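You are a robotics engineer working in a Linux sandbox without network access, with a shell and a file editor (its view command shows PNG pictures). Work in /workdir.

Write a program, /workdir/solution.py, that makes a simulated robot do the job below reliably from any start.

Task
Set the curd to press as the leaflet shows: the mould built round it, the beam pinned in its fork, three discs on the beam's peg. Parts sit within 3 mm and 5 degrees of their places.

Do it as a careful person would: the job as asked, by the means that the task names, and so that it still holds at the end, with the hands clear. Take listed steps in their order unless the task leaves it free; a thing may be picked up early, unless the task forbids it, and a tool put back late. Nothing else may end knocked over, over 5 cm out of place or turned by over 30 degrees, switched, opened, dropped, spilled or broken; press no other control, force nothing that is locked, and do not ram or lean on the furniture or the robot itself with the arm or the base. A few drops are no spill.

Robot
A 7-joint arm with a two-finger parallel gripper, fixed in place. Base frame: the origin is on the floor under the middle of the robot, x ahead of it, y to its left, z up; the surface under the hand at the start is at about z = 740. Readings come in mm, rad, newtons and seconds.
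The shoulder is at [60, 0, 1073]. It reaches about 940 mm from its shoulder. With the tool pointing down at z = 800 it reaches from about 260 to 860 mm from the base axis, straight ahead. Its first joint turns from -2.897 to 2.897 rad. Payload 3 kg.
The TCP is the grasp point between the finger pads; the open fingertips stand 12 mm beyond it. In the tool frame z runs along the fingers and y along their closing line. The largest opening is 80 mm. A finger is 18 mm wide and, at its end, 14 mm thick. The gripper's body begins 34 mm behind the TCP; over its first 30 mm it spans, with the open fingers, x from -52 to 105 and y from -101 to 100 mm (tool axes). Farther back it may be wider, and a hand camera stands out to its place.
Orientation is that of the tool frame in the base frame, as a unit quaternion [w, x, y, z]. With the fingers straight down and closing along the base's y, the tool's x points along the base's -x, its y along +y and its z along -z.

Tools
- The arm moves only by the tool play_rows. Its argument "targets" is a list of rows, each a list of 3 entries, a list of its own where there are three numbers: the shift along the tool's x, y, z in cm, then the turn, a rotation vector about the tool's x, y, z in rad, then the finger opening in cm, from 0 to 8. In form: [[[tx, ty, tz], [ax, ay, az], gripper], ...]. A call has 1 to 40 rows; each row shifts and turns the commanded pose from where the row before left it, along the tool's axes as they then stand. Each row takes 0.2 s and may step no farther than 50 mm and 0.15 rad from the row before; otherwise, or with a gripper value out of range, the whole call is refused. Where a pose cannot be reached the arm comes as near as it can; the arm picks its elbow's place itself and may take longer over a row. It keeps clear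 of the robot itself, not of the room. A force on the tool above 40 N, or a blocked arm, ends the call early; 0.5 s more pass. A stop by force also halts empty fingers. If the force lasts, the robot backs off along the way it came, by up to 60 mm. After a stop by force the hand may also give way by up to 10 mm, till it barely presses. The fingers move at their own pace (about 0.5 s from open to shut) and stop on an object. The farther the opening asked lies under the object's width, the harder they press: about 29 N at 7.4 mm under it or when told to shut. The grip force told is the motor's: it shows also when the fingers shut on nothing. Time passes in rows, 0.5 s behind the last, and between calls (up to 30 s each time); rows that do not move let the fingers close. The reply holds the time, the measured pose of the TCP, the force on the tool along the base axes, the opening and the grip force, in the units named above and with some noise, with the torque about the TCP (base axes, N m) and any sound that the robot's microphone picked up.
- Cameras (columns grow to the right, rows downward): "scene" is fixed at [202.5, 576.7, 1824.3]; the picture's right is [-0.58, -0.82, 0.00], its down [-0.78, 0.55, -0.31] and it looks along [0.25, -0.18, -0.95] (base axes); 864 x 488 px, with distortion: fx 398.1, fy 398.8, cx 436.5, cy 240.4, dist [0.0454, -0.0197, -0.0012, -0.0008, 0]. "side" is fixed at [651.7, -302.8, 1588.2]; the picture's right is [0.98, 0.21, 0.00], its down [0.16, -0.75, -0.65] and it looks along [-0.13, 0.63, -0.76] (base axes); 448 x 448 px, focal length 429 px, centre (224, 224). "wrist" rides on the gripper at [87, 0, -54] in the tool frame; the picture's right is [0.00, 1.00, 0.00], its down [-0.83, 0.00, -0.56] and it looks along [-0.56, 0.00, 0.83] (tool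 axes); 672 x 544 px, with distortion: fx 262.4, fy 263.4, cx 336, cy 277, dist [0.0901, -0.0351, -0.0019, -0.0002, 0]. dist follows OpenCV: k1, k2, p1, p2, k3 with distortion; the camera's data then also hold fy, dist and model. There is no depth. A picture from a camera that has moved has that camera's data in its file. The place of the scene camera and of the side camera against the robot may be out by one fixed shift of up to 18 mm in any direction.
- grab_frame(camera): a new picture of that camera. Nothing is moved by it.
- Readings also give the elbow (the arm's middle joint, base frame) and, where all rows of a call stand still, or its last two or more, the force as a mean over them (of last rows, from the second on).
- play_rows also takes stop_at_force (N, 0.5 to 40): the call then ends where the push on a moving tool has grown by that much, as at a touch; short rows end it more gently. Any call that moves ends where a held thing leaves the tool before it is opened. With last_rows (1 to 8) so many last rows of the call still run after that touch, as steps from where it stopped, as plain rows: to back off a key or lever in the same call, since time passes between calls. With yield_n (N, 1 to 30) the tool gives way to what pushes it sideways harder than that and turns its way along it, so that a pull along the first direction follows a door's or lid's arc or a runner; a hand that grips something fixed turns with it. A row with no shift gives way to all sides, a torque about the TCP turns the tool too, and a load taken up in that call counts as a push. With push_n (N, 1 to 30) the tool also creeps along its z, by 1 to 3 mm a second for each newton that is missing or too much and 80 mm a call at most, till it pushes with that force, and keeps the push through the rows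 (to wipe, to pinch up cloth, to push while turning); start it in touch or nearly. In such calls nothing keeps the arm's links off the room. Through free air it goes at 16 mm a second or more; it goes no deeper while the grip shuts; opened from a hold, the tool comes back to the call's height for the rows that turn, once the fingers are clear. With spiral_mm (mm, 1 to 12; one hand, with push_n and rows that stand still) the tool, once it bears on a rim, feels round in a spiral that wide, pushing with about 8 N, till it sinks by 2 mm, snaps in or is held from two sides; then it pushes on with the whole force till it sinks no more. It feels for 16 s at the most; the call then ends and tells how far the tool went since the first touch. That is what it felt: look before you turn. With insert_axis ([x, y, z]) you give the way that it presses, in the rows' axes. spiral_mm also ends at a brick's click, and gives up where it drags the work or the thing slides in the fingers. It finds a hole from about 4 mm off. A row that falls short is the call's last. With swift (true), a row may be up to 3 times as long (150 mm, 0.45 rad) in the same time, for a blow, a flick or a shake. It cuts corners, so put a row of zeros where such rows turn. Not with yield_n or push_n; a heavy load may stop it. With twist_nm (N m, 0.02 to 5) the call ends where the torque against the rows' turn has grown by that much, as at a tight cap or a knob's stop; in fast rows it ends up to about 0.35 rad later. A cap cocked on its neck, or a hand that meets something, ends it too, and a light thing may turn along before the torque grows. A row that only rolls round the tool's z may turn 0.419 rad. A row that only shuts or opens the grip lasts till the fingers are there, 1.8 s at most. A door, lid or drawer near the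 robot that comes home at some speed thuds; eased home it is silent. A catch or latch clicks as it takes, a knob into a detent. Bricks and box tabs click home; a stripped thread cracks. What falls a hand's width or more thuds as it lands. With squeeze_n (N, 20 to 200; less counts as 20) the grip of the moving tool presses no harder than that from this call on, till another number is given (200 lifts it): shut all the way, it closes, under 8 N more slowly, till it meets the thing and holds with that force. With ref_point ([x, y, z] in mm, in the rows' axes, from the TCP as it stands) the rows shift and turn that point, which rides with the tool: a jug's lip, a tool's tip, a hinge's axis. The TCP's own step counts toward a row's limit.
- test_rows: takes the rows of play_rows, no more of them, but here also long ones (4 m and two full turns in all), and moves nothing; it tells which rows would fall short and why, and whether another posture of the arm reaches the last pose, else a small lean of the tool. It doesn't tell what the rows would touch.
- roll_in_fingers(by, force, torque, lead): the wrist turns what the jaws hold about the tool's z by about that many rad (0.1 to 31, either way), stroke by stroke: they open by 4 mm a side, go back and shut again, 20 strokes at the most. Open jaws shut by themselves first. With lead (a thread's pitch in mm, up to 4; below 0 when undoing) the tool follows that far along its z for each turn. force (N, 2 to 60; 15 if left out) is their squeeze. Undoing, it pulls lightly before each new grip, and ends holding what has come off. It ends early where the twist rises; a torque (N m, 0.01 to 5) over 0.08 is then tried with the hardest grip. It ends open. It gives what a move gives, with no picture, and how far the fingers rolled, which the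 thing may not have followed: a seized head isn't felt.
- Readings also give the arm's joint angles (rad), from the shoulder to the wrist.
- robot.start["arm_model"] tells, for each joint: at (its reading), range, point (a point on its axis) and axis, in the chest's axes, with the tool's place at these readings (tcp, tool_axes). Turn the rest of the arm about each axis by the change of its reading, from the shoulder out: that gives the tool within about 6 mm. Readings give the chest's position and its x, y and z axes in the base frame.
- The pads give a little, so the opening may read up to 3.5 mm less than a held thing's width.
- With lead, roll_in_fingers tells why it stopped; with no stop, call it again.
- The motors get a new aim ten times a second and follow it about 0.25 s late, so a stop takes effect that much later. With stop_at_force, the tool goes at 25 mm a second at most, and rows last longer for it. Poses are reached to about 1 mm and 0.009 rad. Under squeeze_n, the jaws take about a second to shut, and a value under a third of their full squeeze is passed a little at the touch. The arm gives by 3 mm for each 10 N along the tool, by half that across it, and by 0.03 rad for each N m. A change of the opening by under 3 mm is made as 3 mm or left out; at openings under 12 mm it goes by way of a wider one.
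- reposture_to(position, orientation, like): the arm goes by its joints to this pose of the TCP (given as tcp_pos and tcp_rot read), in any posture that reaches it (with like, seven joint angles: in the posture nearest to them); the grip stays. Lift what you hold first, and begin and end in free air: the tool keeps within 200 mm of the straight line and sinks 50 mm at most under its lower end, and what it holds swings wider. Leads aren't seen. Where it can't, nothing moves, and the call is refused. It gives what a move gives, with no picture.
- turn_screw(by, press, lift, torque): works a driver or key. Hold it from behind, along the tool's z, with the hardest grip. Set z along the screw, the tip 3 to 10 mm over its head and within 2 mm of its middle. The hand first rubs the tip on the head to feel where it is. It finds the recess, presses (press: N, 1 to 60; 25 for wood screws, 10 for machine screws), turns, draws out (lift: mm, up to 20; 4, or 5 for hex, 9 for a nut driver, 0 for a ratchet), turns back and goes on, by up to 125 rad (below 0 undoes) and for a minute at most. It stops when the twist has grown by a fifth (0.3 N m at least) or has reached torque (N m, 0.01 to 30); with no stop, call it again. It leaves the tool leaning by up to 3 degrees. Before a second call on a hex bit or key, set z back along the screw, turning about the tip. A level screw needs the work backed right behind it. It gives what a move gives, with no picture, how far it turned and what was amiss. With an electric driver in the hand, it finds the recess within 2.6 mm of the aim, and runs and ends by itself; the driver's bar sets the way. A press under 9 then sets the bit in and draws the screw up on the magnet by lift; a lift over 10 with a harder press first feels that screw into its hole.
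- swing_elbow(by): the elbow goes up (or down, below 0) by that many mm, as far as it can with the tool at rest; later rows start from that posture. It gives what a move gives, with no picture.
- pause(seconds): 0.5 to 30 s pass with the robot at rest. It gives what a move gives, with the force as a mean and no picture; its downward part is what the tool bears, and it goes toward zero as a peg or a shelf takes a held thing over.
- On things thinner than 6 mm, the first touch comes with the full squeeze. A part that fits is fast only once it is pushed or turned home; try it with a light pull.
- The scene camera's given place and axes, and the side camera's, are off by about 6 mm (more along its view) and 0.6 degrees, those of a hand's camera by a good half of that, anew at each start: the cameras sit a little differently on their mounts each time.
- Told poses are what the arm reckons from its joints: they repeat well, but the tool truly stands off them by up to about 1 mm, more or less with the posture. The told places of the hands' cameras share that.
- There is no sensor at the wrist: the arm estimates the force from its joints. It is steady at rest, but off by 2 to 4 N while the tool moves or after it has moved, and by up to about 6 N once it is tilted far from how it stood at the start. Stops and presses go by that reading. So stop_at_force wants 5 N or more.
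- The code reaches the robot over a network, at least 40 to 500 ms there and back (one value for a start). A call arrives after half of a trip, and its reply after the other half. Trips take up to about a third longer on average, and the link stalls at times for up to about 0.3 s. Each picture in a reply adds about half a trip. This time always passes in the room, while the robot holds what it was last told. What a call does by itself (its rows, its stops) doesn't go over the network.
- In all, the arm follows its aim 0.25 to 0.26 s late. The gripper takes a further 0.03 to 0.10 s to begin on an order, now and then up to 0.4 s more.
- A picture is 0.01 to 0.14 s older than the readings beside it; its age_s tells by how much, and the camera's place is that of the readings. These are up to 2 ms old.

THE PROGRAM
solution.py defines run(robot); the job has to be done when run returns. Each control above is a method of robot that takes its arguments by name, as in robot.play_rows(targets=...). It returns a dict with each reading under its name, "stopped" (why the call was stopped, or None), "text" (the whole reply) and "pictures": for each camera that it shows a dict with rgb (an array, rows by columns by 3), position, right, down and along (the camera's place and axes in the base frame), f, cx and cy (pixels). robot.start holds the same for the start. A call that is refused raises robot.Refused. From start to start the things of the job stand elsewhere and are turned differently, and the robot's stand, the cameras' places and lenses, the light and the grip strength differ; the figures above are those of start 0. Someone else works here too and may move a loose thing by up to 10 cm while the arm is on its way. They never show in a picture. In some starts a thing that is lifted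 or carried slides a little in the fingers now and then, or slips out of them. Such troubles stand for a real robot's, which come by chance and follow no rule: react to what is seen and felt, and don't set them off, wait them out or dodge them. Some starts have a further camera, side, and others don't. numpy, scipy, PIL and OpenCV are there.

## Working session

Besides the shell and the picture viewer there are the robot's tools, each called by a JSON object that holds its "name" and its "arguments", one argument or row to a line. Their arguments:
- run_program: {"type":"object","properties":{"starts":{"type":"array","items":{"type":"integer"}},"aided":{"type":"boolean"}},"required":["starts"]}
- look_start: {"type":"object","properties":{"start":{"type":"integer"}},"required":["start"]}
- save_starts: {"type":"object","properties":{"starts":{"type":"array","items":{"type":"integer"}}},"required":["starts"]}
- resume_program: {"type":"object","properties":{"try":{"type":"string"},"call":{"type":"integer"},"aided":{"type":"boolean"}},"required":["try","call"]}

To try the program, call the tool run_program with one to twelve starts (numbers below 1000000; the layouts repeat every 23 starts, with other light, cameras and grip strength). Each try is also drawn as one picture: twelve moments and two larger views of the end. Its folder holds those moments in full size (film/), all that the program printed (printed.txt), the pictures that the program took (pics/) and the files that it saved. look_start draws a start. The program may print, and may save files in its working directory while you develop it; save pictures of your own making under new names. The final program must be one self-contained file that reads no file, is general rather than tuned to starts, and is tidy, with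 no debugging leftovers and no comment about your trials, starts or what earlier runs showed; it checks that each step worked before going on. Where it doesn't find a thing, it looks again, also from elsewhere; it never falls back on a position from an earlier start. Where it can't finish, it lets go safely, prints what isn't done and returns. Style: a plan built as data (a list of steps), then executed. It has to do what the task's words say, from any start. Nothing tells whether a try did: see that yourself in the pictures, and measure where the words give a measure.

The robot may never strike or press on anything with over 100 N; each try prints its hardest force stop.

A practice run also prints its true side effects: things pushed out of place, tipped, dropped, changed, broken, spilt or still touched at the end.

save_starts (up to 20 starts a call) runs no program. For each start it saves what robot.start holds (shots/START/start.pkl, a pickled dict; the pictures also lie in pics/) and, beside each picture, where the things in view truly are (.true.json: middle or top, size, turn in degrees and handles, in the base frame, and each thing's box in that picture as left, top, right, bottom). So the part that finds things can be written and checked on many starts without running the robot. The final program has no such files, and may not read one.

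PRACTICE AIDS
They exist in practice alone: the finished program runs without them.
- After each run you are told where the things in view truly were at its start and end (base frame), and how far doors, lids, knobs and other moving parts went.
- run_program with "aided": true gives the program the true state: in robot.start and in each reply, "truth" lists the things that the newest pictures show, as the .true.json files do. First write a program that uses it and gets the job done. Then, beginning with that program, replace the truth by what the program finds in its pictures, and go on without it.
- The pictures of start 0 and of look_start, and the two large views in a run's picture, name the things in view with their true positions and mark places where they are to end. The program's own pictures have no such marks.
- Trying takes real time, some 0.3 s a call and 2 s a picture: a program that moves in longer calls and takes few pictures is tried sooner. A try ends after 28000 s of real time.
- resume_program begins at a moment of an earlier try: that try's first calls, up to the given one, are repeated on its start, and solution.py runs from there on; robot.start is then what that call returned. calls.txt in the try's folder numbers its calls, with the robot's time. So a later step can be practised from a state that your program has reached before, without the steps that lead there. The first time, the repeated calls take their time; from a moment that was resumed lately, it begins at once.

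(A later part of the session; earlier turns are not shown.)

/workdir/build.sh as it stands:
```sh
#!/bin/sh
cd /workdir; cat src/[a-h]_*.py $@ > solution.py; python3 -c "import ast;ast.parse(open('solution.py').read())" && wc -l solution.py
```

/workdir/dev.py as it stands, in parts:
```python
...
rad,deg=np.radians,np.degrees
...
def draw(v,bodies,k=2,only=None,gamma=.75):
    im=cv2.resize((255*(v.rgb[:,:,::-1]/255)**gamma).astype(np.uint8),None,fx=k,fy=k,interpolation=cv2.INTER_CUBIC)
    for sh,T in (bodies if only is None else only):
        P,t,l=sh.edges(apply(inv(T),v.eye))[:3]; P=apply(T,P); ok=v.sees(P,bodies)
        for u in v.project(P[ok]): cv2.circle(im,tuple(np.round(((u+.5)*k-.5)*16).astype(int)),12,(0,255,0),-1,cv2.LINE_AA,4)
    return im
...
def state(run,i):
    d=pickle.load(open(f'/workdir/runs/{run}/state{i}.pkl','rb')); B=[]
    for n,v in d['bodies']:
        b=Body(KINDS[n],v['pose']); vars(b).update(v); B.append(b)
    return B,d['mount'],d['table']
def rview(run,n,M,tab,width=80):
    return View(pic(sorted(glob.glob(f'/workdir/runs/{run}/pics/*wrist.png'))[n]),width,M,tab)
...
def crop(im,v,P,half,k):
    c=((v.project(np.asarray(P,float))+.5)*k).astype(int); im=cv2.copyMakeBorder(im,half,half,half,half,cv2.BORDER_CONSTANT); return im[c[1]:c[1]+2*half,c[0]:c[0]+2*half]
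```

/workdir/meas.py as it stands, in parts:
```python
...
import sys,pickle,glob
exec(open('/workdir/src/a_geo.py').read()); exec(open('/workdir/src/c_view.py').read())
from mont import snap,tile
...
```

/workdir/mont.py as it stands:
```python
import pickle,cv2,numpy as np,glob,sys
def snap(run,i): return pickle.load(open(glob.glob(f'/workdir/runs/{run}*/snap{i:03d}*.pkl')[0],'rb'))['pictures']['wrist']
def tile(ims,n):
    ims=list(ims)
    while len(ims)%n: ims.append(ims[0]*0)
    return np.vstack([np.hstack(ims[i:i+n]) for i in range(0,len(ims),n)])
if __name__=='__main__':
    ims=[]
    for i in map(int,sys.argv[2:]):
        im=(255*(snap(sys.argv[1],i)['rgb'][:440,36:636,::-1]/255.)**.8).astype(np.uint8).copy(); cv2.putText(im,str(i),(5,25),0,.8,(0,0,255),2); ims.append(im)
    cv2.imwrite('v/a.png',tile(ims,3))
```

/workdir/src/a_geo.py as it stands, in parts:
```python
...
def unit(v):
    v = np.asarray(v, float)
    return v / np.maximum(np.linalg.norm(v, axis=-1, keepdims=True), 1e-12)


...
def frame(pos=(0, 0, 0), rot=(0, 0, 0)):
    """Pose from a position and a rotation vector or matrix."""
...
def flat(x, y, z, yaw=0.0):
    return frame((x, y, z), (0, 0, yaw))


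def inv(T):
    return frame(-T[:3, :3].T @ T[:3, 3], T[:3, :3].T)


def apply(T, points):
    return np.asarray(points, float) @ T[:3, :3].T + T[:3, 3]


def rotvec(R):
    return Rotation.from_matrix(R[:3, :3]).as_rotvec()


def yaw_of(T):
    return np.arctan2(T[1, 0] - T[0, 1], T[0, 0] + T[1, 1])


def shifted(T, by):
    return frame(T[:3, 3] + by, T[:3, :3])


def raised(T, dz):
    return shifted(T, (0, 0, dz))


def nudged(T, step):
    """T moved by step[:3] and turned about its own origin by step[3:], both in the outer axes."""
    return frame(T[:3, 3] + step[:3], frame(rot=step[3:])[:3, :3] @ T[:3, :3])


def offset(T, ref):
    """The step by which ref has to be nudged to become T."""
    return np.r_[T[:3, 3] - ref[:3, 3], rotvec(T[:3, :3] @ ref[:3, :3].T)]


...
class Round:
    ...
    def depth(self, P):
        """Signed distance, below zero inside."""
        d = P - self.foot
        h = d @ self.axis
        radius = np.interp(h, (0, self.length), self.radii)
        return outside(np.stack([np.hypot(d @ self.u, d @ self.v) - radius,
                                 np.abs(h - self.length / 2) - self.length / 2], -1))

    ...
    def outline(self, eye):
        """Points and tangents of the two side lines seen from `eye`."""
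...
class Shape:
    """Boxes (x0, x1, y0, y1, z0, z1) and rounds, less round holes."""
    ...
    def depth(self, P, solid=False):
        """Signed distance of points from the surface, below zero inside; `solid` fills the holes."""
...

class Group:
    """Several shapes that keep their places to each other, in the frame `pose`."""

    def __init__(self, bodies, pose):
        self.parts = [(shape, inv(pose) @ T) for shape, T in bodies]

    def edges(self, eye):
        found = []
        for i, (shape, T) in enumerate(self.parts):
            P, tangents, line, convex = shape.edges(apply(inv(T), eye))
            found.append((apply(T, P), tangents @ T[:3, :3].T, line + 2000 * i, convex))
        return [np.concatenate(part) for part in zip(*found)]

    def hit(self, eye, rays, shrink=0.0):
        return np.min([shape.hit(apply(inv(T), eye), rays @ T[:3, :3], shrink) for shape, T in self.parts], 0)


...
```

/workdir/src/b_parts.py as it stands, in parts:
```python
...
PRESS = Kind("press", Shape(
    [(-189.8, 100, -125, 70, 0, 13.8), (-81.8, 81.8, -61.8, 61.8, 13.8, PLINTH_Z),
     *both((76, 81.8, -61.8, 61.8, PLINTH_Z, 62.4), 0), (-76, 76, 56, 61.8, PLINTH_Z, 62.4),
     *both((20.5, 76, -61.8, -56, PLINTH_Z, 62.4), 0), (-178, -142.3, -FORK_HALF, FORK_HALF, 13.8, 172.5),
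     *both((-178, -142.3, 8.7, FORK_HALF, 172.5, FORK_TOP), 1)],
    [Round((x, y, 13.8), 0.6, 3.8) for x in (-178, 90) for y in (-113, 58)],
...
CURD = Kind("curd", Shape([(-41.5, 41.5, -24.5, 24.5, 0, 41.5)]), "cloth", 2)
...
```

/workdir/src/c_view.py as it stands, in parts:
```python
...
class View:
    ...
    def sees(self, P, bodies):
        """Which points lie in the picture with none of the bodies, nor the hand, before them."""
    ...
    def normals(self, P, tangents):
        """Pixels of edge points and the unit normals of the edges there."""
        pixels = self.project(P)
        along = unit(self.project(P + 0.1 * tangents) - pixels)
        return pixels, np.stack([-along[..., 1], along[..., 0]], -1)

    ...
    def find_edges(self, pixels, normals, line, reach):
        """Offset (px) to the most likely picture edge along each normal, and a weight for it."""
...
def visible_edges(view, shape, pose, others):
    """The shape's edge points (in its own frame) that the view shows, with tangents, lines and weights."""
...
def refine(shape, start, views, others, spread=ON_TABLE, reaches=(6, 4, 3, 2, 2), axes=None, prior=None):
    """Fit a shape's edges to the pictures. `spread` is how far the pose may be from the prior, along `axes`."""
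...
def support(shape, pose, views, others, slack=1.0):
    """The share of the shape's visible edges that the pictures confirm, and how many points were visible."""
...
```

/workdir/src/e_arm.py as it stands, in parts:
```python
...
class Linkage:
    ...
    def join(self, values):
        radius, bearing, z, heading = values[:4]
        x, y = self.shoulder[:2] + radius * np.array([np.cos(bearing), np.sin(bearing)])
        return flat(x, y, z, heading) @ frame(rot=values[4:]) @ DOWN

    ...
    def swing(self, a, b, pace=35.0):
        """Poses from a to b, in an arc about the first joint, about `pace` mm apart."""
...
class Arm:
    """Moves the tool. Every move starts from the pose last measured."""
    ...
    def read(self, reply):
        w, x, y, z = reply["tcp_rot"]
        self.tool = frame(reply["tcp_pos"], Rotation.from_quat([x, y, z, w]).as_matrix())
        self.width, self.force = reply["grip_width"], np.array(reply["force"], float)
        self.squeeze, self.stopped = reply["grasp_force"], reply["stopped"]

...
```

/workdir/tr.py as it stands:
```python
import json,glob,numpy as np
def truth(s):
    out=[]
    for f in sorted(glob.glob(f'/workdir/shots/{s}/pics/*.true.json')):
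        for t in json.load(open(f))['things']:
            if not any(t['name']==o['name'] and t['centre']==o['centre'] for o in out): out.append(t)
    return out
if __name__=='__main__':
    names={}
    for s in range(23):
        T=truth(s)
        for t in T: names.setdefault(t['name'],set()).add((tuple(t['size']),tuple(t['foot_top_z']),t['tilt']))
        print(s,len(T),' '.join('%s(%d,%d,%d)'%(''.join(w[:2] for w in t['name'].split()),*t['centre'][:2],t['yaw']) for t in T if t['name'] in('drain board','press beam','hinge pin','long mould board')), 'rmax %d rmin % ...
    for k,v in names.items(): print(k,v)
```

View /workdir/v/a.png

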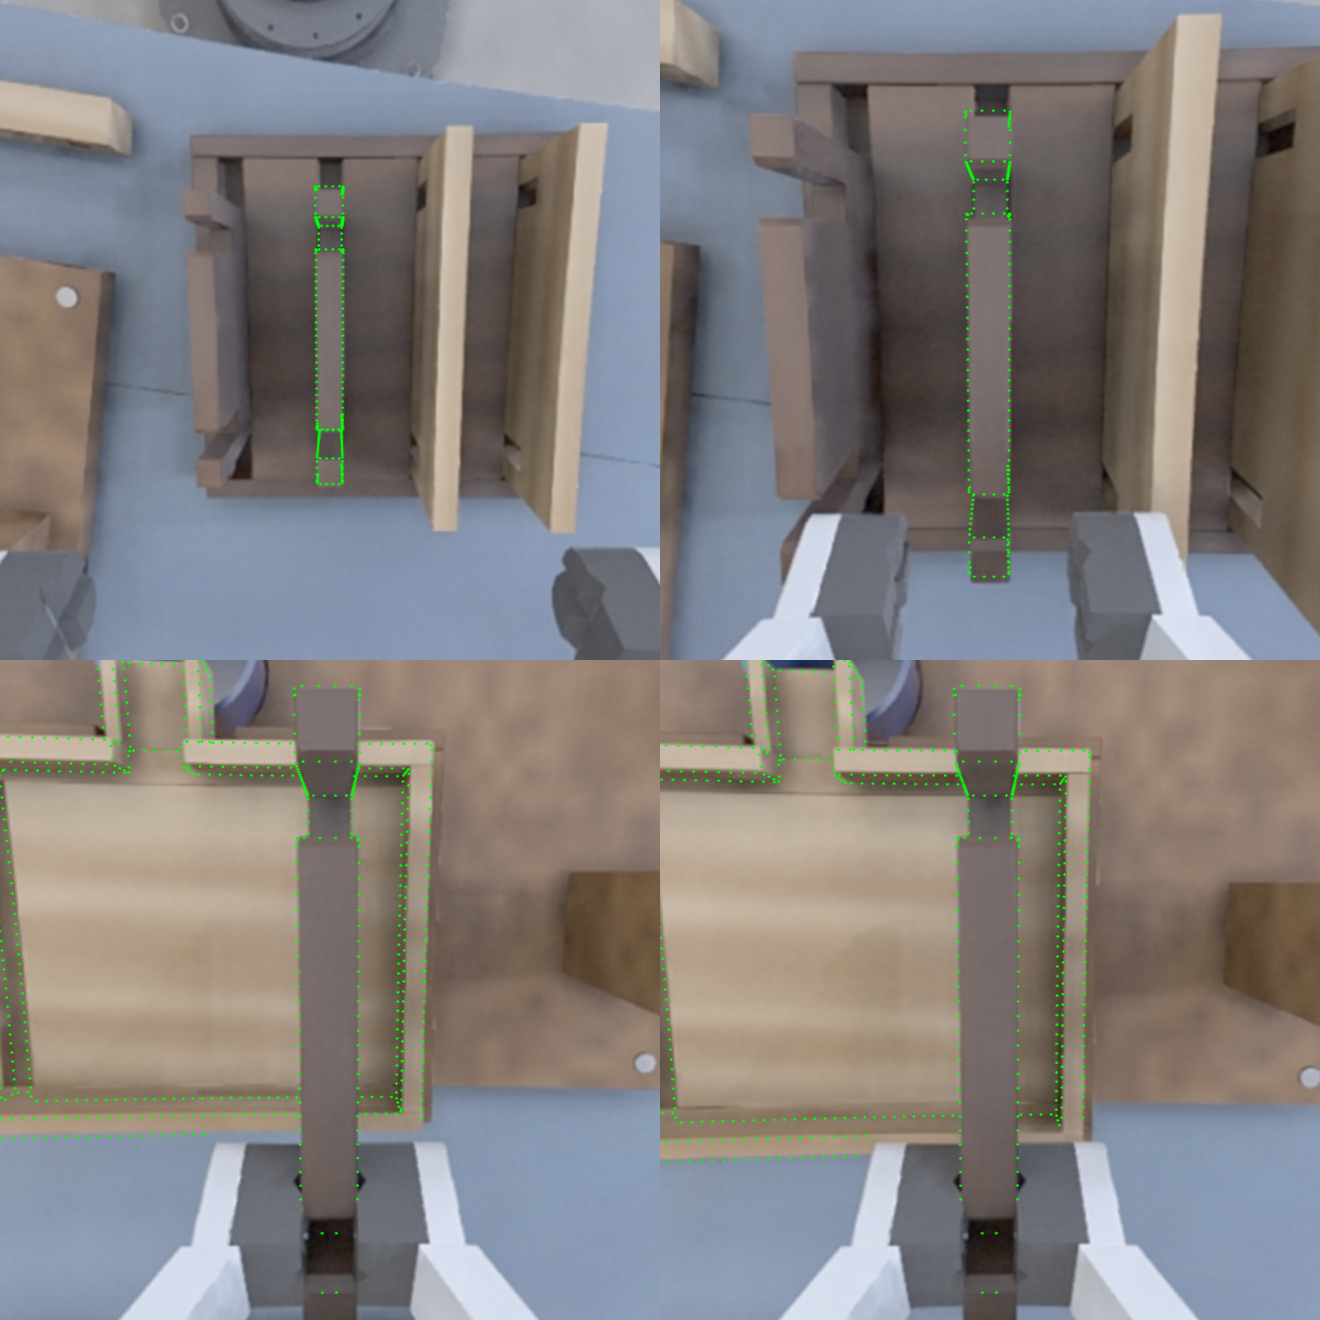

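```bash
cd /workdir && cat > /tmp/ex.py <<'E'
def run(robot):
    np.set_printoptions(suppress=True,linewidth=200,precision=2)
    arm=Arm(robot); L=arm.linkage; out=open('log.txt','w')
    def go(cmds):
        # cmds: absolute commanded poses
        nonlocal aim
        steps=[inv(a)@b for a,b in zip([aim]+cmds,cmds)]
        arm.read(robot.play_rows(targets=[[(s[:3,3]/10).tolist(),rotvec(s).tolist(),2.0] for s in steps])); aim=cmds[-1]
    aim=arm.tool
    for r,bear,head,lean in ((520,0.4,0.4-0.8,0),(640,0.7,0.7+0.8,0.43)):
        T=L.join(np.r_[r,bear,1060,head,0,0,0])@frame(rot=lean*Y)
        go(L.swing(aim,T)); A=flat(0,0,0,bear)
        def err(tag,ref=None):
            e=offset(arm.tool,aim if ref is None else ref); e=np.r_[e[:3]@A[:3,:3],np.degrees(e[3:]@A[:3,:3])]; print(tag,e,file=out); return e
        err('arrive')
        for i in range(8):
            go([raised(aim,-1)]); err('down1')
        go([raised(aim,-2*i) for i in range(1,6)]); err('down10')
        go([raised(aim,-2*i) for i in range(1,6)]); err('down10')
        base=aim
        for d in ((0,0),(0,0),(.6,0),(-.6,0),(0,.6),(0,-.6),(0,1.2),(0,0)):
            t=shifted(base,A[:3,:3]@np.r_[d,0]); go([raised(t,3),raised(t,3),raised(t,2),raised(t,1),t]); err('poke %s'%(d,))
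        rng=np.random.default_rng(0)
        for k in range(5):
            t=nudged(base,np.r_[rng.normal(0,2,3),rng.normal(0,.01,3)])
            go([t]); err('jump')
            v=np.r_[A[:3,:3]@(1,1,1),A[:3,:3]@(.008,.008,.008)]
            go([nudged(t,v*a) for a in (2,2,-1.6,-1.6,1.2,1.2,-.9,-.9,.6,.6,-.35,-.35,.15,0)]); err('  dither')
            go([raised(t,-1),raised(t,-2),raised(t,-3)]); err('  down3')
        for k in range(5):
            t=nudged(base,np.r_[rng.normal(0,2,3),rng.normal(0,.01,3)])
            v=np.r_[A[:3,:3]@(0,2.5,6),A[:3,:3]@(.02,0,.02)]
            go([nudged(t,v),nudged(t,v),raised(t,4),raised(t,3),raised(t,2),raised(t,1),t]); err('uni')
E
./build.sh /tmp/ex.py
```

```text
1386 solution.py
```

{"name": "run_program", "arguments": {
  "starts": [1],
  "aided": true
}}

```text
start 1: the program ran to its end; ended at 138 s after 78 calls; force stops 0; side effects: none; picture: runs/016_start1/film.png
truly, at the start (base frame, mm): whey beaker middle [499.0, 403.0, 762.0], turned 168.0 degrees; drain board middle [449.0, 570.0, 752.0], turned -172.0 degrees; short mould board middle [267.0, 323.0, 779.0], turned 45.0 degrees; short mould board middle [240.0, 349.0, 779.0], turned 45.0 degrees; curd bundle middle [802.0, 84.0, 762.0], turned 125.0 degrees; long mould board middle [212.0, 376.0, 776.0], turned 45.0 degrees; long mould board middle [185.0, 403.0, 776.0], turned 45.0 degrees; pressing board middle [754.0, -93.0, 755.0], turned -165.0 degrees; pressing peg middle [596.0, 97.0, 761.0], turned -127.0 degrees; press beam middle [367.0, 123.0, 774.0], turned -43.0 degrees; hinge pin middle [639.0, -60.0, 762.0], turned -68.0 degrees; iron disc middle [544.0, 44.0, 746.0], turned -44.0 degrees; iron disc middle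 [684.0, 131.0, 746.0], turned 98.0 degrees; iron disc middle [776.0, -227.0, 746.0], turned 105.0 degrees
truly, at the end (base frame, mm): whey beaker middle [499.0, 403.0, 762.0], turned 168.0 degrees; drain board middle [449.0, 570.0, 752.0], turned -172.0 degrees; short mould board middle [267.0, 323.0, 779.0], turned 45.0 degrees; short mould board middle [240.0, 349.0, 779.0], turned 45.0 degrees; curd bundle middle [802.0, 84.0, 762.0], turned 125.0 degrees; long mould board middle [212.0, 376.0, 776.0], turned 45.0 degrees; long mould board middle [185.0, 403.0, 776.0], turned 45.0 degrees; pressing board middle [754.0, -93.0, 755.0], turned -165.0 degrees; pressing peg middle [596.0, 97.0, 761.0], turned -127.0 degrees; press beam middle [367.0, 123.0, 774.0], turned -43.0 degrees; hinge pin middle [639.0, -60.0, 762.0], turned -68.0 degrees; iron disc middle [544.0, 44.0, 746.0], turned -44.0 degrees; iron disc middle [684.0, 131.0, 746.0], turned 98.0 degrees; iron disc middle [776.0, -227.0, 746.0], turned 105.0 degrees; leaflet middle [747.0, 371.0, 873.0], turned -44.0 degrees; board rack middle [226.0, 363.0, 750.0], turned 45.0 degrees
```

```bash
cd /workdir && cat runs/016_start1/log.txt
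```

```text
arrive [ 0.32  0.63  0.1   0.06  0.09 -0.04]
down1 [ 0.12  0.17 -0.1   0.06  0.09 -0.04]
down1 [-0.01  0.11  0.    0.06  0.09 -0.04]
down1 [-0.15  0.28 -0.1   0.06  0.09 -0.04]
down1 [ 0.12  0.17 -0.1   0.06  0.09 -0.04]
down1 [ 0.07  0.3  -0.2   0.06  0.09 -0.04]
down1 [ 0.07  0.3   0.    0.06  0.09 -0.04]
down1 [ 0.07  0.3  -0.1   0.06  0.09 -0.04]
down1 [-0.06  0.25 -0.1   0.06  0.09 -0.04]
down10 [ 0.39  0.27  0.6   0.06  0.09 -0.04]
down10 [ 0.29  0.31  0.3   0.13  0.19 -0.04]
poke (0, 0) [-0.1   0.15  0.2   0.06  0.09 -0.04]
poke (0, 0) [-0.06  0.25 -0.2   0.13  0.19 -0.04]
poke (0.6, 0) [-0.06 -0.12  0.3   0.06  0.09 -0.04]
poke (-0.6, 0) [-0.17 -0.65 -0.2   0.13  0.19 -0.04]
poke (0, 0.6) [-0.25 -0.28 -0.1   0.13  0.19 -0.04]
poke (0, -0.6) [ 0.33 -0.29 -0.1   0.13  0.19 -0.04]
poke (0, 1.2) [-0.04 -0.64  0.6   0.06  0.09 -0.04]
poke (0, 0) [ 0.1  -0.15  0.2   0.06  0.09 -0.04]
jump [-0.07  0.1  -0.08 -0.19 -0.07 -0.25]
  dither [-0.27  0.4   0.02 -0.13  0.02 -0.25]
  down3 [-0.01  0.51  0.62 -0.13  0.02 -0.25]
jump [-0.24  0.11  0.61  0.23  0.02  0.05]
  dither [-0.34 -0.39  0.21  0.26 -0.14 -0.06]
  down3 [-0.38 -0.48  0.61  0.26 -0.14 -0.06]
jump [ 0.33  0.01  0.59 -0.03 -0.06  0.14]
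  dither [ 0.11 -0.    0.39 -0.22  0.07  0.03]
  down3 [ 0.33  0.01  0.39 -0.22  0.07  0.03]
jump [ 0.03 -0.76  0.06 -0.04  0.43  0.12]
  dither [ 0.49 -0.95  0.26 -0.04  0.01 -0.02]
  down3 [ 0.01 -0.31 -0.04 -0.04  0.01 -0.02]
jump [-0.7  -0.23  0.19  0.33  0.07  0.06]
  dither [-0.49  0.01  0.09 -0.08  0.08 -0.05]
  down3 [-0.39 -0.25  0.49 -0.08  0.08 -0.05]
uni [ 0.08 -0.23  0.32  0.05  0.16 -0.24]
uni [ 0.2  -0.45  0.03  0.02 -0.06  0.04]
uni [ 0.29 -0.73  0.17  0.17 -0.37  0.12]
uni [ 0.11 -0.62  0.39  0.32  0.09 -0.19]
uni [-0.47 -0.66  0.64  0.11  0.08  0.12]
arrive [-0.46 -0.39  0.3  -0.2  -0.05 -0.14]
down1 [-0.3  -0.66  0.5  -0.11 -0.07 -0.31]
down1 [-0.39 -0.46  0.4  -0.11 -0.07 -0.31]
down1 [-0.1  -0.43  0.3  -0.11 -0.07 -0.31]
down1 [-0.17 -0.51  1.4  -0.11 -0.07 -0.31]
down1 [-0.37 -0.6   1.1  -0.11 -0.07 -0.31]
down1 [-0.24 -0.45  1.3  -0.11 -0.07 -0.31]
down1 [-0.31 -0.52  1.3  -0.11 -0.07 -0.31]
down1 [-0.31 -0.52  1.1  -0.11 -0.07 -0.31]
down10 [-0.07 -0.86  1.1  -0.11 -0.07 -0.31]
down10 [-0.49 -0.89  0.8  -0.11 -0.07 -0.31]
poke (0, 0) [-0.44 -0.68  0.8  -0.11 -0.07 -0.31]
poke (0, 0) [-0.45 -0.54  0.8  -0.11 -0.07 -0.31]
poke (0.6, 0) [-0.39 -0.83  1.   -0.11 -0.07 -0.31]
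poke (-0.6, 0) [-0.35 -0.51  1.   -0.11 -0.07 -0.31]
poke (0, 0.6) [-0.3  -0.34  1.7  -0.11 -0.07 -0.31]
poke (0, -0.6) [-0.38 -0.78  1.4  -0.11 -0.07 -0.31]
poke (0, 1.2) [-0.19 -0.65  1.5  -0.11 -0.07 -0.31]
poke (0, 0) [-0.5  -0.75  1.4  -0.11 -0.07 -0.31]
jump [-0.12 -0.99  1.62  0.01  0.16 -0.01]
  dither [-0.55 -0.89  1.92 -0.12  0.02 -0.13]
  down3 [-0.29 -0.58  1.32 -0.12  0.02 -0.13]
jump [-0.52 -1.38  1.91  0.27 -0.1   0.11]
  dither [-0.75 -1.19  1.61  0.03 -0.25  0.01]
  down3 [-0.92 -0.92  1.01 -0.01 -0.03 -0.11]
jump [-0.43 -0.9   1.49 -0.27  0.14  0.1 ]
  dither [-0.08 -0.8   1.79 -0.04 -0.1   0.02]
  down3 [-0.49 -0.97  2.29 -0.04 -0.1   0.02]
jump [-0.3  -0.64  1.96 -0.18  0.07 -0.37]
  dither [-0.76 -1.17  2.16 -0.11  0.14  0.11]
  down3 [-0.78 -0.89  2.46 -0.11  0.14  0.11]
jump [-1.04 -1.07  1.89  0.19 -0.01  0.15]
  dither [-0.42 -0.8   2.39 -0.09 -0.33 -0.25]
  down3 [-0.27 -0.93  1.99  0.02 -0.21 -0.29]
uni [-0.66 -1.12  2.02  0.27 -0.17  0.16]
uni [-0.51 -0.93  2.33 -0.16 -0.07  0.06]
uni [-0.83 -0.69  2.27  0.23 -0.   -0.19]
uni [-1.06 -1.1   2.49  0.39 -0.06 -0.01]
uni [-1.   -0.84  2.54  0.26 -0.12 -0.08]
```

```bash
cd /workdir && for p in "14 4" "15 5" "15 6" "19 7"; do set -- $p; echo "== $1 $2"; awk "/^STEP $2/,/^STEP $(($2+1))/" runs/015_start$1/log.txt | grep -v '^ >' | awk '/check_hand/{p=1} /<inspect|Traceback|<pass_gate.*stop -2/{p=0; print} p||/<choose|<measure/' | sed "s/'stopped in row.*//; s/; cp now lies.*//; s/F changed by as much as was asked/F/" | cut -c1-260 | head -24; done; grep -E 'inspect ' runs/015_start19/log.txt | grep -v '^ >' | cut -c1-150
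```

```text
== 14 4
 <choose cost 0.5 grip [ 0.  0. 28.] lean 0 open 60.0
 <measure True [701.3 418.1 737.8 yaw 151.6 tilt 0.1]
 <measure True [701.6 418.1 738.0 yaw 151.3 tilt 0.1]
 check_hand 0.74 change (-1.5 -0.0 -0.1 | 0.1 0.1 0.1) skew@tool (-0.6 0.4 -0.1 | -0.1 -0.1 0.1)
   #187 t406 play 2  -> [531.7 429.9 902.6] F[-1.1  0.6 -2.2] w51.2 g19 
   #188 t408 play 2  -> [531.1 431.5 903.5] F[ 0.7 -0.7 -0.9] w51.2 g19 
   #189 picture 42
    TRUTH curd bundle [531.0, 432.0, 899.0] 136.0 0
 check_hand 0.75 change (-0.1 -0.1 0.1 | -0.1 0.1 0.1) skew@tool (-0.7 0.4 -0.2 | -0.1 -0.1 0.1)
   #190 t410 play 6 {'stop_at_force': 6.0} -> [532.2 430.  898.3] F[-1.9  1.3 -1.1] w51.2 g19 
   #191 t413 play 40 {'stop_at_force': 6.0} -> [532.1 429.7 893.1] F[-1.  -0.3 -1. ] w51.0 g18 {'stopped': "stopped in row 9: F
   #192 t419 play 3 {'push_n': 8, 'spiral_mm': 3, 'insert_axis': [-0.01, 0.0, 1.0]} -> [533.1 431.5 847.5] F[0.7 0.5 1.4] w51.0 g18 {'stopped': 
   #193 t421 play 13 {'stop_at_force': 6.0} -> [533.1 431.5 847.4] F[-0.2  0.2  2.4] w51.0 g18 {'stopped': "stopped in row 5: F
Traceback (most recent call last):
== 15 5
 <choose cost 0.1 grip [ 0.   0.  58.5] lean 0 open 18.0
 <measure True [383.7 580.7 745.8 yaw -14.2 tilt 0.0]
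 <measure True [383.0 581.0 746.4 yaw -14.4 tilt 0.1]
 check_hand 0.83 change (1.4 -0.4 0.2 | 0.2 0.2 -0.0) skew@tool (-0.4 -0.8 0.3 | 0.1 -0.2 -0.0)
   #230 t431 play 2  -> [511.3 224.6 932.5] F[-0.8 -0.3  0.3] w7.4 g36 
   #231 t432 play 2  -> [512.1 227.  932.4] F[-0.9 -0.2  0.4] w7.4 g36 
   #232 picture 48
    TRUTH long mould board [512.0, 227.0, 904.0] 90.0 0
 check_hand 0.84 change (-0.0 -0.0 -0.0 | -0.0 -0.0 -0.0) skew@tool (-0.7 -0.9 0.4 | 0.1 -0.1 -0.0)
   #233 t434 play 5 {'stop_at_force': 6.0} -> [511.3 224.5 929.4] F[-0.4  0.9 -0.1] w7.0 g36 
   #234 t440 play 30 {'stop_at_force': 6.0} -> [510.8 227.  906.8] F[ 0.4  0.  -0.1] w7.0 g36 {'stopped': "stopped in row 26: F
   #235 t454 play 3 {'push_n': 8, 'spiral_mm': 3, 'insert_axis': [0.0, -0.01, 1.0]} -> [510.3 236.6 889.3] F[ 1.6 -1.7  6.3] w7.0 g36 {'the tool went since the first touch': [-1.1, 9.5, -10.5]}
   #236 t457 play 11 {'stop_at_force': 6.0} -> [510.  237.  897.6] F[ 0.8  0.7 -0.1] w7.0 g36 
 <pass_gate gate 60.0 stop 33.0 left (-2.0 10.7 30.6 | -1.0 -0.0 -1.4)
   #237 t460 play 11 {'stop_at_force': 6.0} -> [511.3 227.5 898.4] F[-0.7  5.3 -0.5] w7.0 g36 
   #238 t466 play 34 {'stop_at_force': 6.0} -> [511.7 225.8 872.9] F[ 0.  -0.4  0.9] w7.0 g36 {'stopped': "stopped in row 30: F
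   #239 t476 play 3 {'push_n': 8, 'spiral_mm': 3, 'insert_axis': [0.0, -0.01, 1.0]} -> [511.  226.4 870.2] F[-0.7 -1.2  2.2] w7.0 g36 {'stopped': 
   #240 t478 play 6 {'stop_at_force': 6.0} -> [511.1 226.4 870.1] F[-0.2 -0.3  0.8] w7.0 g36 {'stopped': "stopped in row 4: F
Traceback (most recent call last):
== 15 6
== 19 7
 <choose cost 0.1 grip [ 0.   0.  29.5] lean 0 open 38.0
 <measure True [639.4 -145.5 739.3 yaw 139.1 tilt 0.0]
 <measure True [639.4 -145.5 739.7 yaw 139.2 tilt 0.1]
 check_hand 0.80 change (0.3 0.3 0.4 | -0.1 -1.3 0.1) skew@tool (-0.4 -0.4 -0.4 | 0.2 -0.1 0.0)
   #304 t656 play 2  -> [530.7 176.7 903.3] F[-0.8  0.  -0.1] w28.4 g22 
   #305 t658 play 2  -> [532.8 175.4 904.2] F[-1.7  0.1 -0.5] w28.4 g22 
   #306 picture 65
    TRUTH pressing board [532.0, 176.0, 891.0] 90.0 1
 check_hand 0.82 change (0.2 0.0 0.0 | -0.0 1.4 -0.0) skew@tool (-0.5 -0.4 -0.3 | 0.2 -0.1 0.0)
   #307 t660 play 6 {'stop_at_force': 6.0} -> [529.8 176.5 900.2] F[ 0.1  0.3 -1.6] w28.4 g22 
   #308 t662 play 20 {'stop_at_force': 6.0} -> [530.3 176.4 897.8] F[-0.1 -1.2 -0.7] w28.4 g22 {'stopped': "stopped in row 6: F
   #309 t681 play 3 {'push_n': 8, 'spiral_mm': 3, 'insert_axis': [0.0, 0.01, 1.0]} -> [528.4 177.4 886.4] F[ 1.  -3.   5.5] w28.4 g22 {'the tool went since the first touch': [-1.9, 0.9, -2.3]}
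   #310 t683 play 6 {'stop_at_force': 6.0} -> [528.9 177.3 887. ] F[ 1.1 -1.1  1.8] w28.4 g22 {'stopped': "stopped in row 3: F
Traceback (most recent call last):
```

```bash
cd /workdir && for r in 014_start1 015_start14 015_start15 015_start4 015_start19; do awk '/^STEP 4/,/^STEP 5/' runs/$r/log.txt | grep -E 'picture|<measure|TRUTH curd' | tr '\n' ' ' | sed 's/  */ /g'; echo; done; cat > /tmp/a.py <<'E'
from dev import *
ims=[]
for run,n,w in (('014_start1',39,80),('014_start1',40,70),('014_start1',42,51),('015_start14',39,80),('015_start14',40,70),('015_start14',42,51)):
    B,M,tab=state(run,4); C=[b for b in B if b.kind is CURD][0]
    v=rview(run,n,M,tab,w); c=C.middle if w>60 else apply(v.tool,(0,0,0))
    ims.append(crop(draw(v,B,2,only=[],gamma=.9),v,c,220,2))
cv2.imwrite('v/a.png',np.vstack([np.hstack(ims[:3]),np.hstack(ims[3:])]))
E
rm v/a.png; ./py /tmp/a.py
```

```text
 #173 picture 39 <measure True [803.3 82.3 737.9 yaw 124.4 tilt 0.1] #176 picture 40 <measure True [803.6 81.8 738.1 yaw 124.5 tilt 0.1] #186 picture 41 #189 picture 42 #197 picture 43 #200 picture 44 
 #174 picture 39 <measure True [701.3 418.1 737.8 yaw 151.6 tilt 0.1] #177 picture 40 <measure True [701.6 418.1 738.0 yaw 151.3 tilt 0.1] #186 picture 41 TRUTH curd bundle [532.0, 431.0, 904.0] 136.0 0 #189 picture 42 TRUTH curd bundle [531.0, 432.0, 899.0] 136.0 0 #195 picture 43 TRUTH curd bundle [533.0, 433.0, 843.0] 136.0 18 #196 picture 44 #199 picture 45 TRUTH curd bundle [534.0, 432.0, 831.0] 135.0 0 
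 #182 picture 39 <measure True [524.8 -82.6 738.9 yaw 20.6 tilt 0.0] #186 picture 40 <measure True [525.1 -82.6 738.8 yaw 20.6 tilt 0.1] #198 picture 41 TRUTH curd bundle [479.0, 225.0, 904.0] -89.0 0 #200 picture 42 TRUTH curd bundle [480.0, 223.0, 898.0] -89.0 1 #207 picture 43 TRUTH curd bundle [480.0, 223.0, 831.0] -89.0 0 #210 picture 44 
 #174 picture 39 <measure True [675.4 420.1 738.5 yaw 74.1 tilt 0.1] #177 picture 40 <measure True [675.5 420.4 738.7 yaw 74.2 tilt 0.1] #189 picture 41 TRUTH curd bundle [393.0, 494.0, 904.0] -45.0 1 #192 picture 42 TRUTH curd bundle [392.0, 494.0, 897.0] -46.0 0 #198 picture 43 TRUTH curd bundle [394.0, 494.0, 888.0] -45.0 11 #199 picture 44 #202 picture 45 TRUTH curd bundle [384.0, 488.0, 831.0] -45.0 0 
 #179 picture 39 <measure True [676.5 32.3 738.1 yaw 87.9 tilt 0.0] #182 picture 40 TRUTH curd bundle [616.0, -36.0, 762.0] 90.0 0 <measure False [676.5 32.3 738.1 yaw 87.9 tilt 0.0] #186 picture 41 #189 picture 42 #192 picture 43 #196 picture 44 <measure True [617.1 -35.8 738.7 yaw 89.1 tilt 0.0] #199 picture 45 <measure True [617.2 -35.9 738.9 yaw 89.0 tilt 0.0] #209 picture 46 TRUTH curd bundle [531.0, 176.0, 904.0] -89.0 0 #212 picture 47 TRUTH curd bundle [530.0, 174.0, 897.0] -89.0 1 #219 picture 48 TRUTH curd bundle [530.0, 173.0, 831.0] -89.0 0 #222 picture 49 
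```

View /workdir/v/a.png

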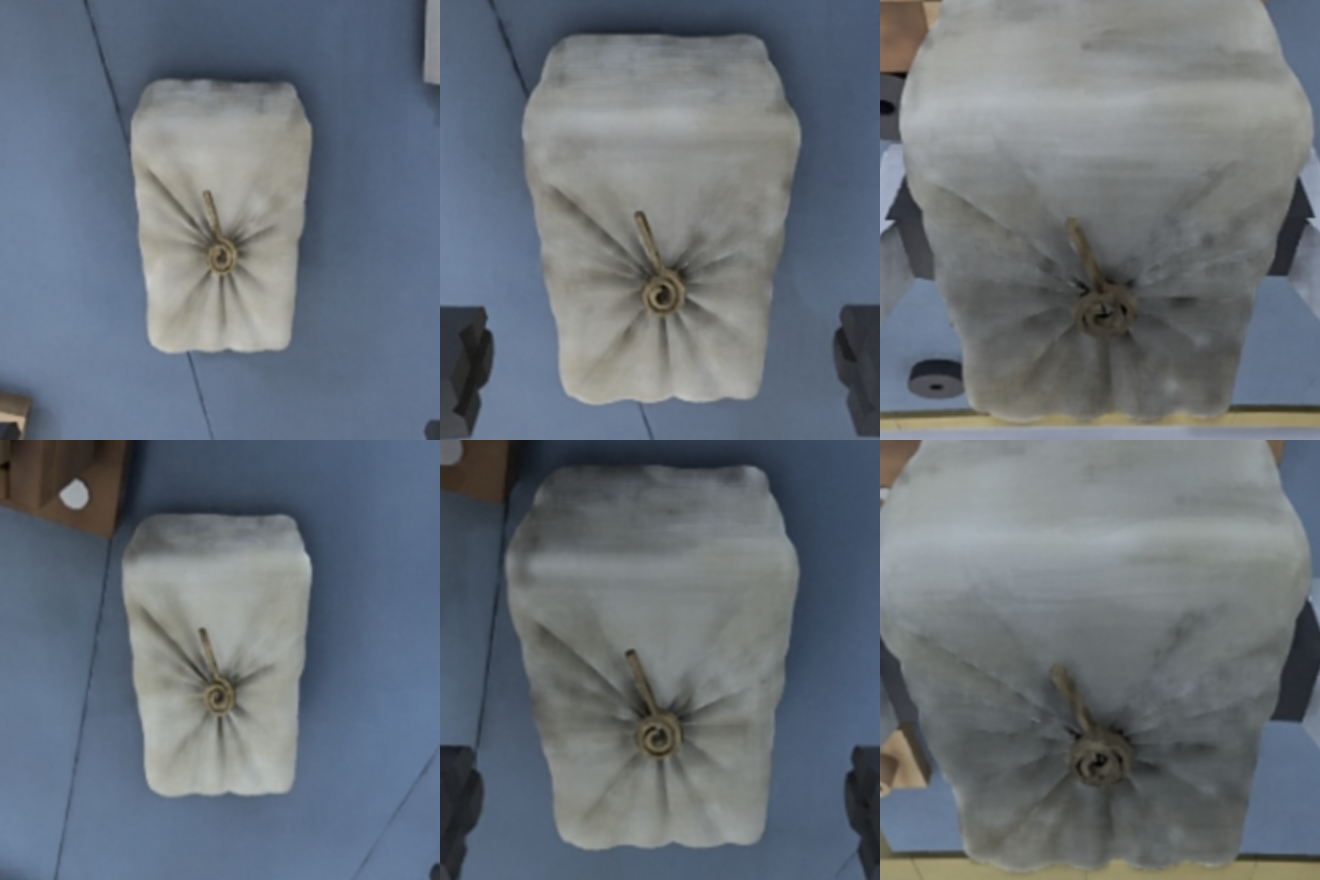

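```bash
cd /workdir && python3 - <<'E'
s=open('src/a_geo.py').read()
s=s.replace('''class Group:''','''class Cushion(Shape):
    """A box with rounded edges, which shows nothing but its outline."""

    def __init__(self, box, rounding):
        super().__init__([box])
        inward = np.tile((rounding, -rounding), 3)
        self.rounding, self.core, self.body = rounding, Shape([box + inward]), Shape([box + 0.3 * inward])

    def edges(self, eye):
        core = self.core
        out = unit(np.cross(core.tangents, core.points - eye))
        P = core.points + self.rounding * out * np.sign((out * (core.points - core.centre)).sum(1))[:, None]
        on_outline = core.depth(P) > 0.999 * self.rounding
        return P[on_outline], core.tangents[on_outline], core.line[on_outline], core.convex[on_outline]

    def hit(self, eye, rays, shrink=0.0):
        return self.body.hit(eye, rays, shrink)


class Group:''')
open('src/a_geo.py','w').write(s)
E
cat > /tmp/a.py <<'E'
from dev import *
from scipy.optimize import least_squares
D=[]
for run,ns,p in (('014_start1',(39,40),(803.6,81.8,124.5)),('015_start14',(39,40),(701.6,418.1,151.3)),('015_start15',(39,40),(525.1,-82.6,20.6)),('015_start4',(39,40),(675.5,420.4,74.2)),('015_start19',(44,45),(617.2,-35.9,89))):
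    B,M,tab=state(run,4); C=[b for b in B if b.kind is CURD][0]
    V=[rview(run,n,M,tab,w) for n,w in zip(ns,(80,70))]+[rview(run,n,M,tab,80) for n in range(1,15)]
    T=flat(*p[:2],740,rad(p[2])); O=[b for b in B if b is not C and not b.built or b.kind is PRESS]
    if run!='015_start19': V=V[:2]+sorted([v for v in V[2:] if v.sees(apply(T,CURD.shape.points),O).all()],key=lambda v:np.linalg.norm(v.eye-T[:3,3]))[:3]
    else: V=V[:2]
    D.append([V,T,O])
par=np.array([42.5,25.5,0,44,6.])
mk=lambda p:Cushion(np.array([-p[0],p[0],-p[1],p[1],p[2],p[3]]),p[4])
for it in range(5):
    sh=mk(par); obs=[]
    for d in D:
        d[1]=refine(sh,d[1],d[0],d[2],(20,20,.02,.0005,.0005,.3),(5,4,4,4))
        for v in d[0]:
            e=visible_edges(v,sh,d[1],d[2]); P=apply(d[1],e[0]); px,n=v.normals(P,e[1]@d[1][:3,:3].T); m,t=v.find_edges(px,n,e[2],4)
            rays=v.rays(px+n*m[:,None])@d[1][:3,:3]; eye=apply(inv(d[1]),v.eye); k=t>.5
            obs.append((eye,unit(rays[k]),e[1][k],e[0][k]))
    def res(p):
        out=[]
        for eye,r,t,P in obs:
            q=np.c_[np.sign(P[:,0])*(p[0]-p[4]),np.sign(P[:,1])*(p[1]-p[4]),np.where(P[:,2]>22,p[3]-p[4],p[2]+p[4])]
            n=unit(np.cross(t,r)); out.append(((eye-q)*n).sum(1)*np.sign((n*(P-(0,0,22))).sum(1))-p[4])
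        return np.r_[np.concatenate(out),3*(p[2]-0)]
    s=least_squares(res,par,loss='soft_l1',f_scale=.7); par=s.x; print(par.round(2),np.std(s.fun).round(2))
sh=mk(par)
for d in D:
    print(d[1][:3,3].round(1),deg(yaw_of(d[1])).round(1),[(refine(sh,d[1],[v],d[2],(20,20,.7,.0005,.0005,.3),(5,4,4,4))[:3,3]-d[1][:3,3]).round(1).tolist() for v in d[0][:2]], support(sh,d[1],d[0][:2],d[2],2.5), support(sh,d[1],d[0][2:],d[2],1.0))
E
./py /tmp/a.py
```

```text
[41.86 25.    0.33 42.72  5.08] 0.46
[41.8  24.98  0.38 43.01  5.31] 0.41
[41.79 24.98  0.44 43.17  5.47] 0.4
[41.79 24.98  0.48 43.25  5.53] 0.4
[41.79 24.98  0.5  43.29  5.56] 0.4
[802.3  83.5 740. ] 124.5 [[0.0, -0.0, 0.0], [-0.0, 0.2, 0.1]] (np.float64(1.0), np.float64(146.22903383117665)) (np.float64(1.0), np.float64(245.67875381572634))
[699.9 418.9 740. ] 151.6 [[0.2, -0.2, -0.1], [-0.0, 0.1, -0.2]] (np.float64(0.9997451975874629), np.float64(145.56961718089443)) (0.0, 0.0)
[525.3 -82.8 740. ] 20.4 [[0.0, 0.3, -0.1], [0.1, 0.2, -0.3]] (np.float64(1.0), np.float64(145.74925009992796)) (np.float64(0.9605117218055065), np.float64(238.070581556704))
[674.8 418.  740. ] 74.2 [[-0.1, 0.1, 0.1], [-0.0, -0.1, 0.0]] (np.float64(1.0), np.float64(138.68104805584832)) (np.float64(0.9876901732599748), np.float64(243.70773556426533))
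[617.1 -35.9 740. ] 89.0 [[-0.1, -0.0, -0.2], [0.1, 0.1, 0.1]] (np.float64(1.0), np.float64(144.7201126282658)) (0.0, 0.0)
```

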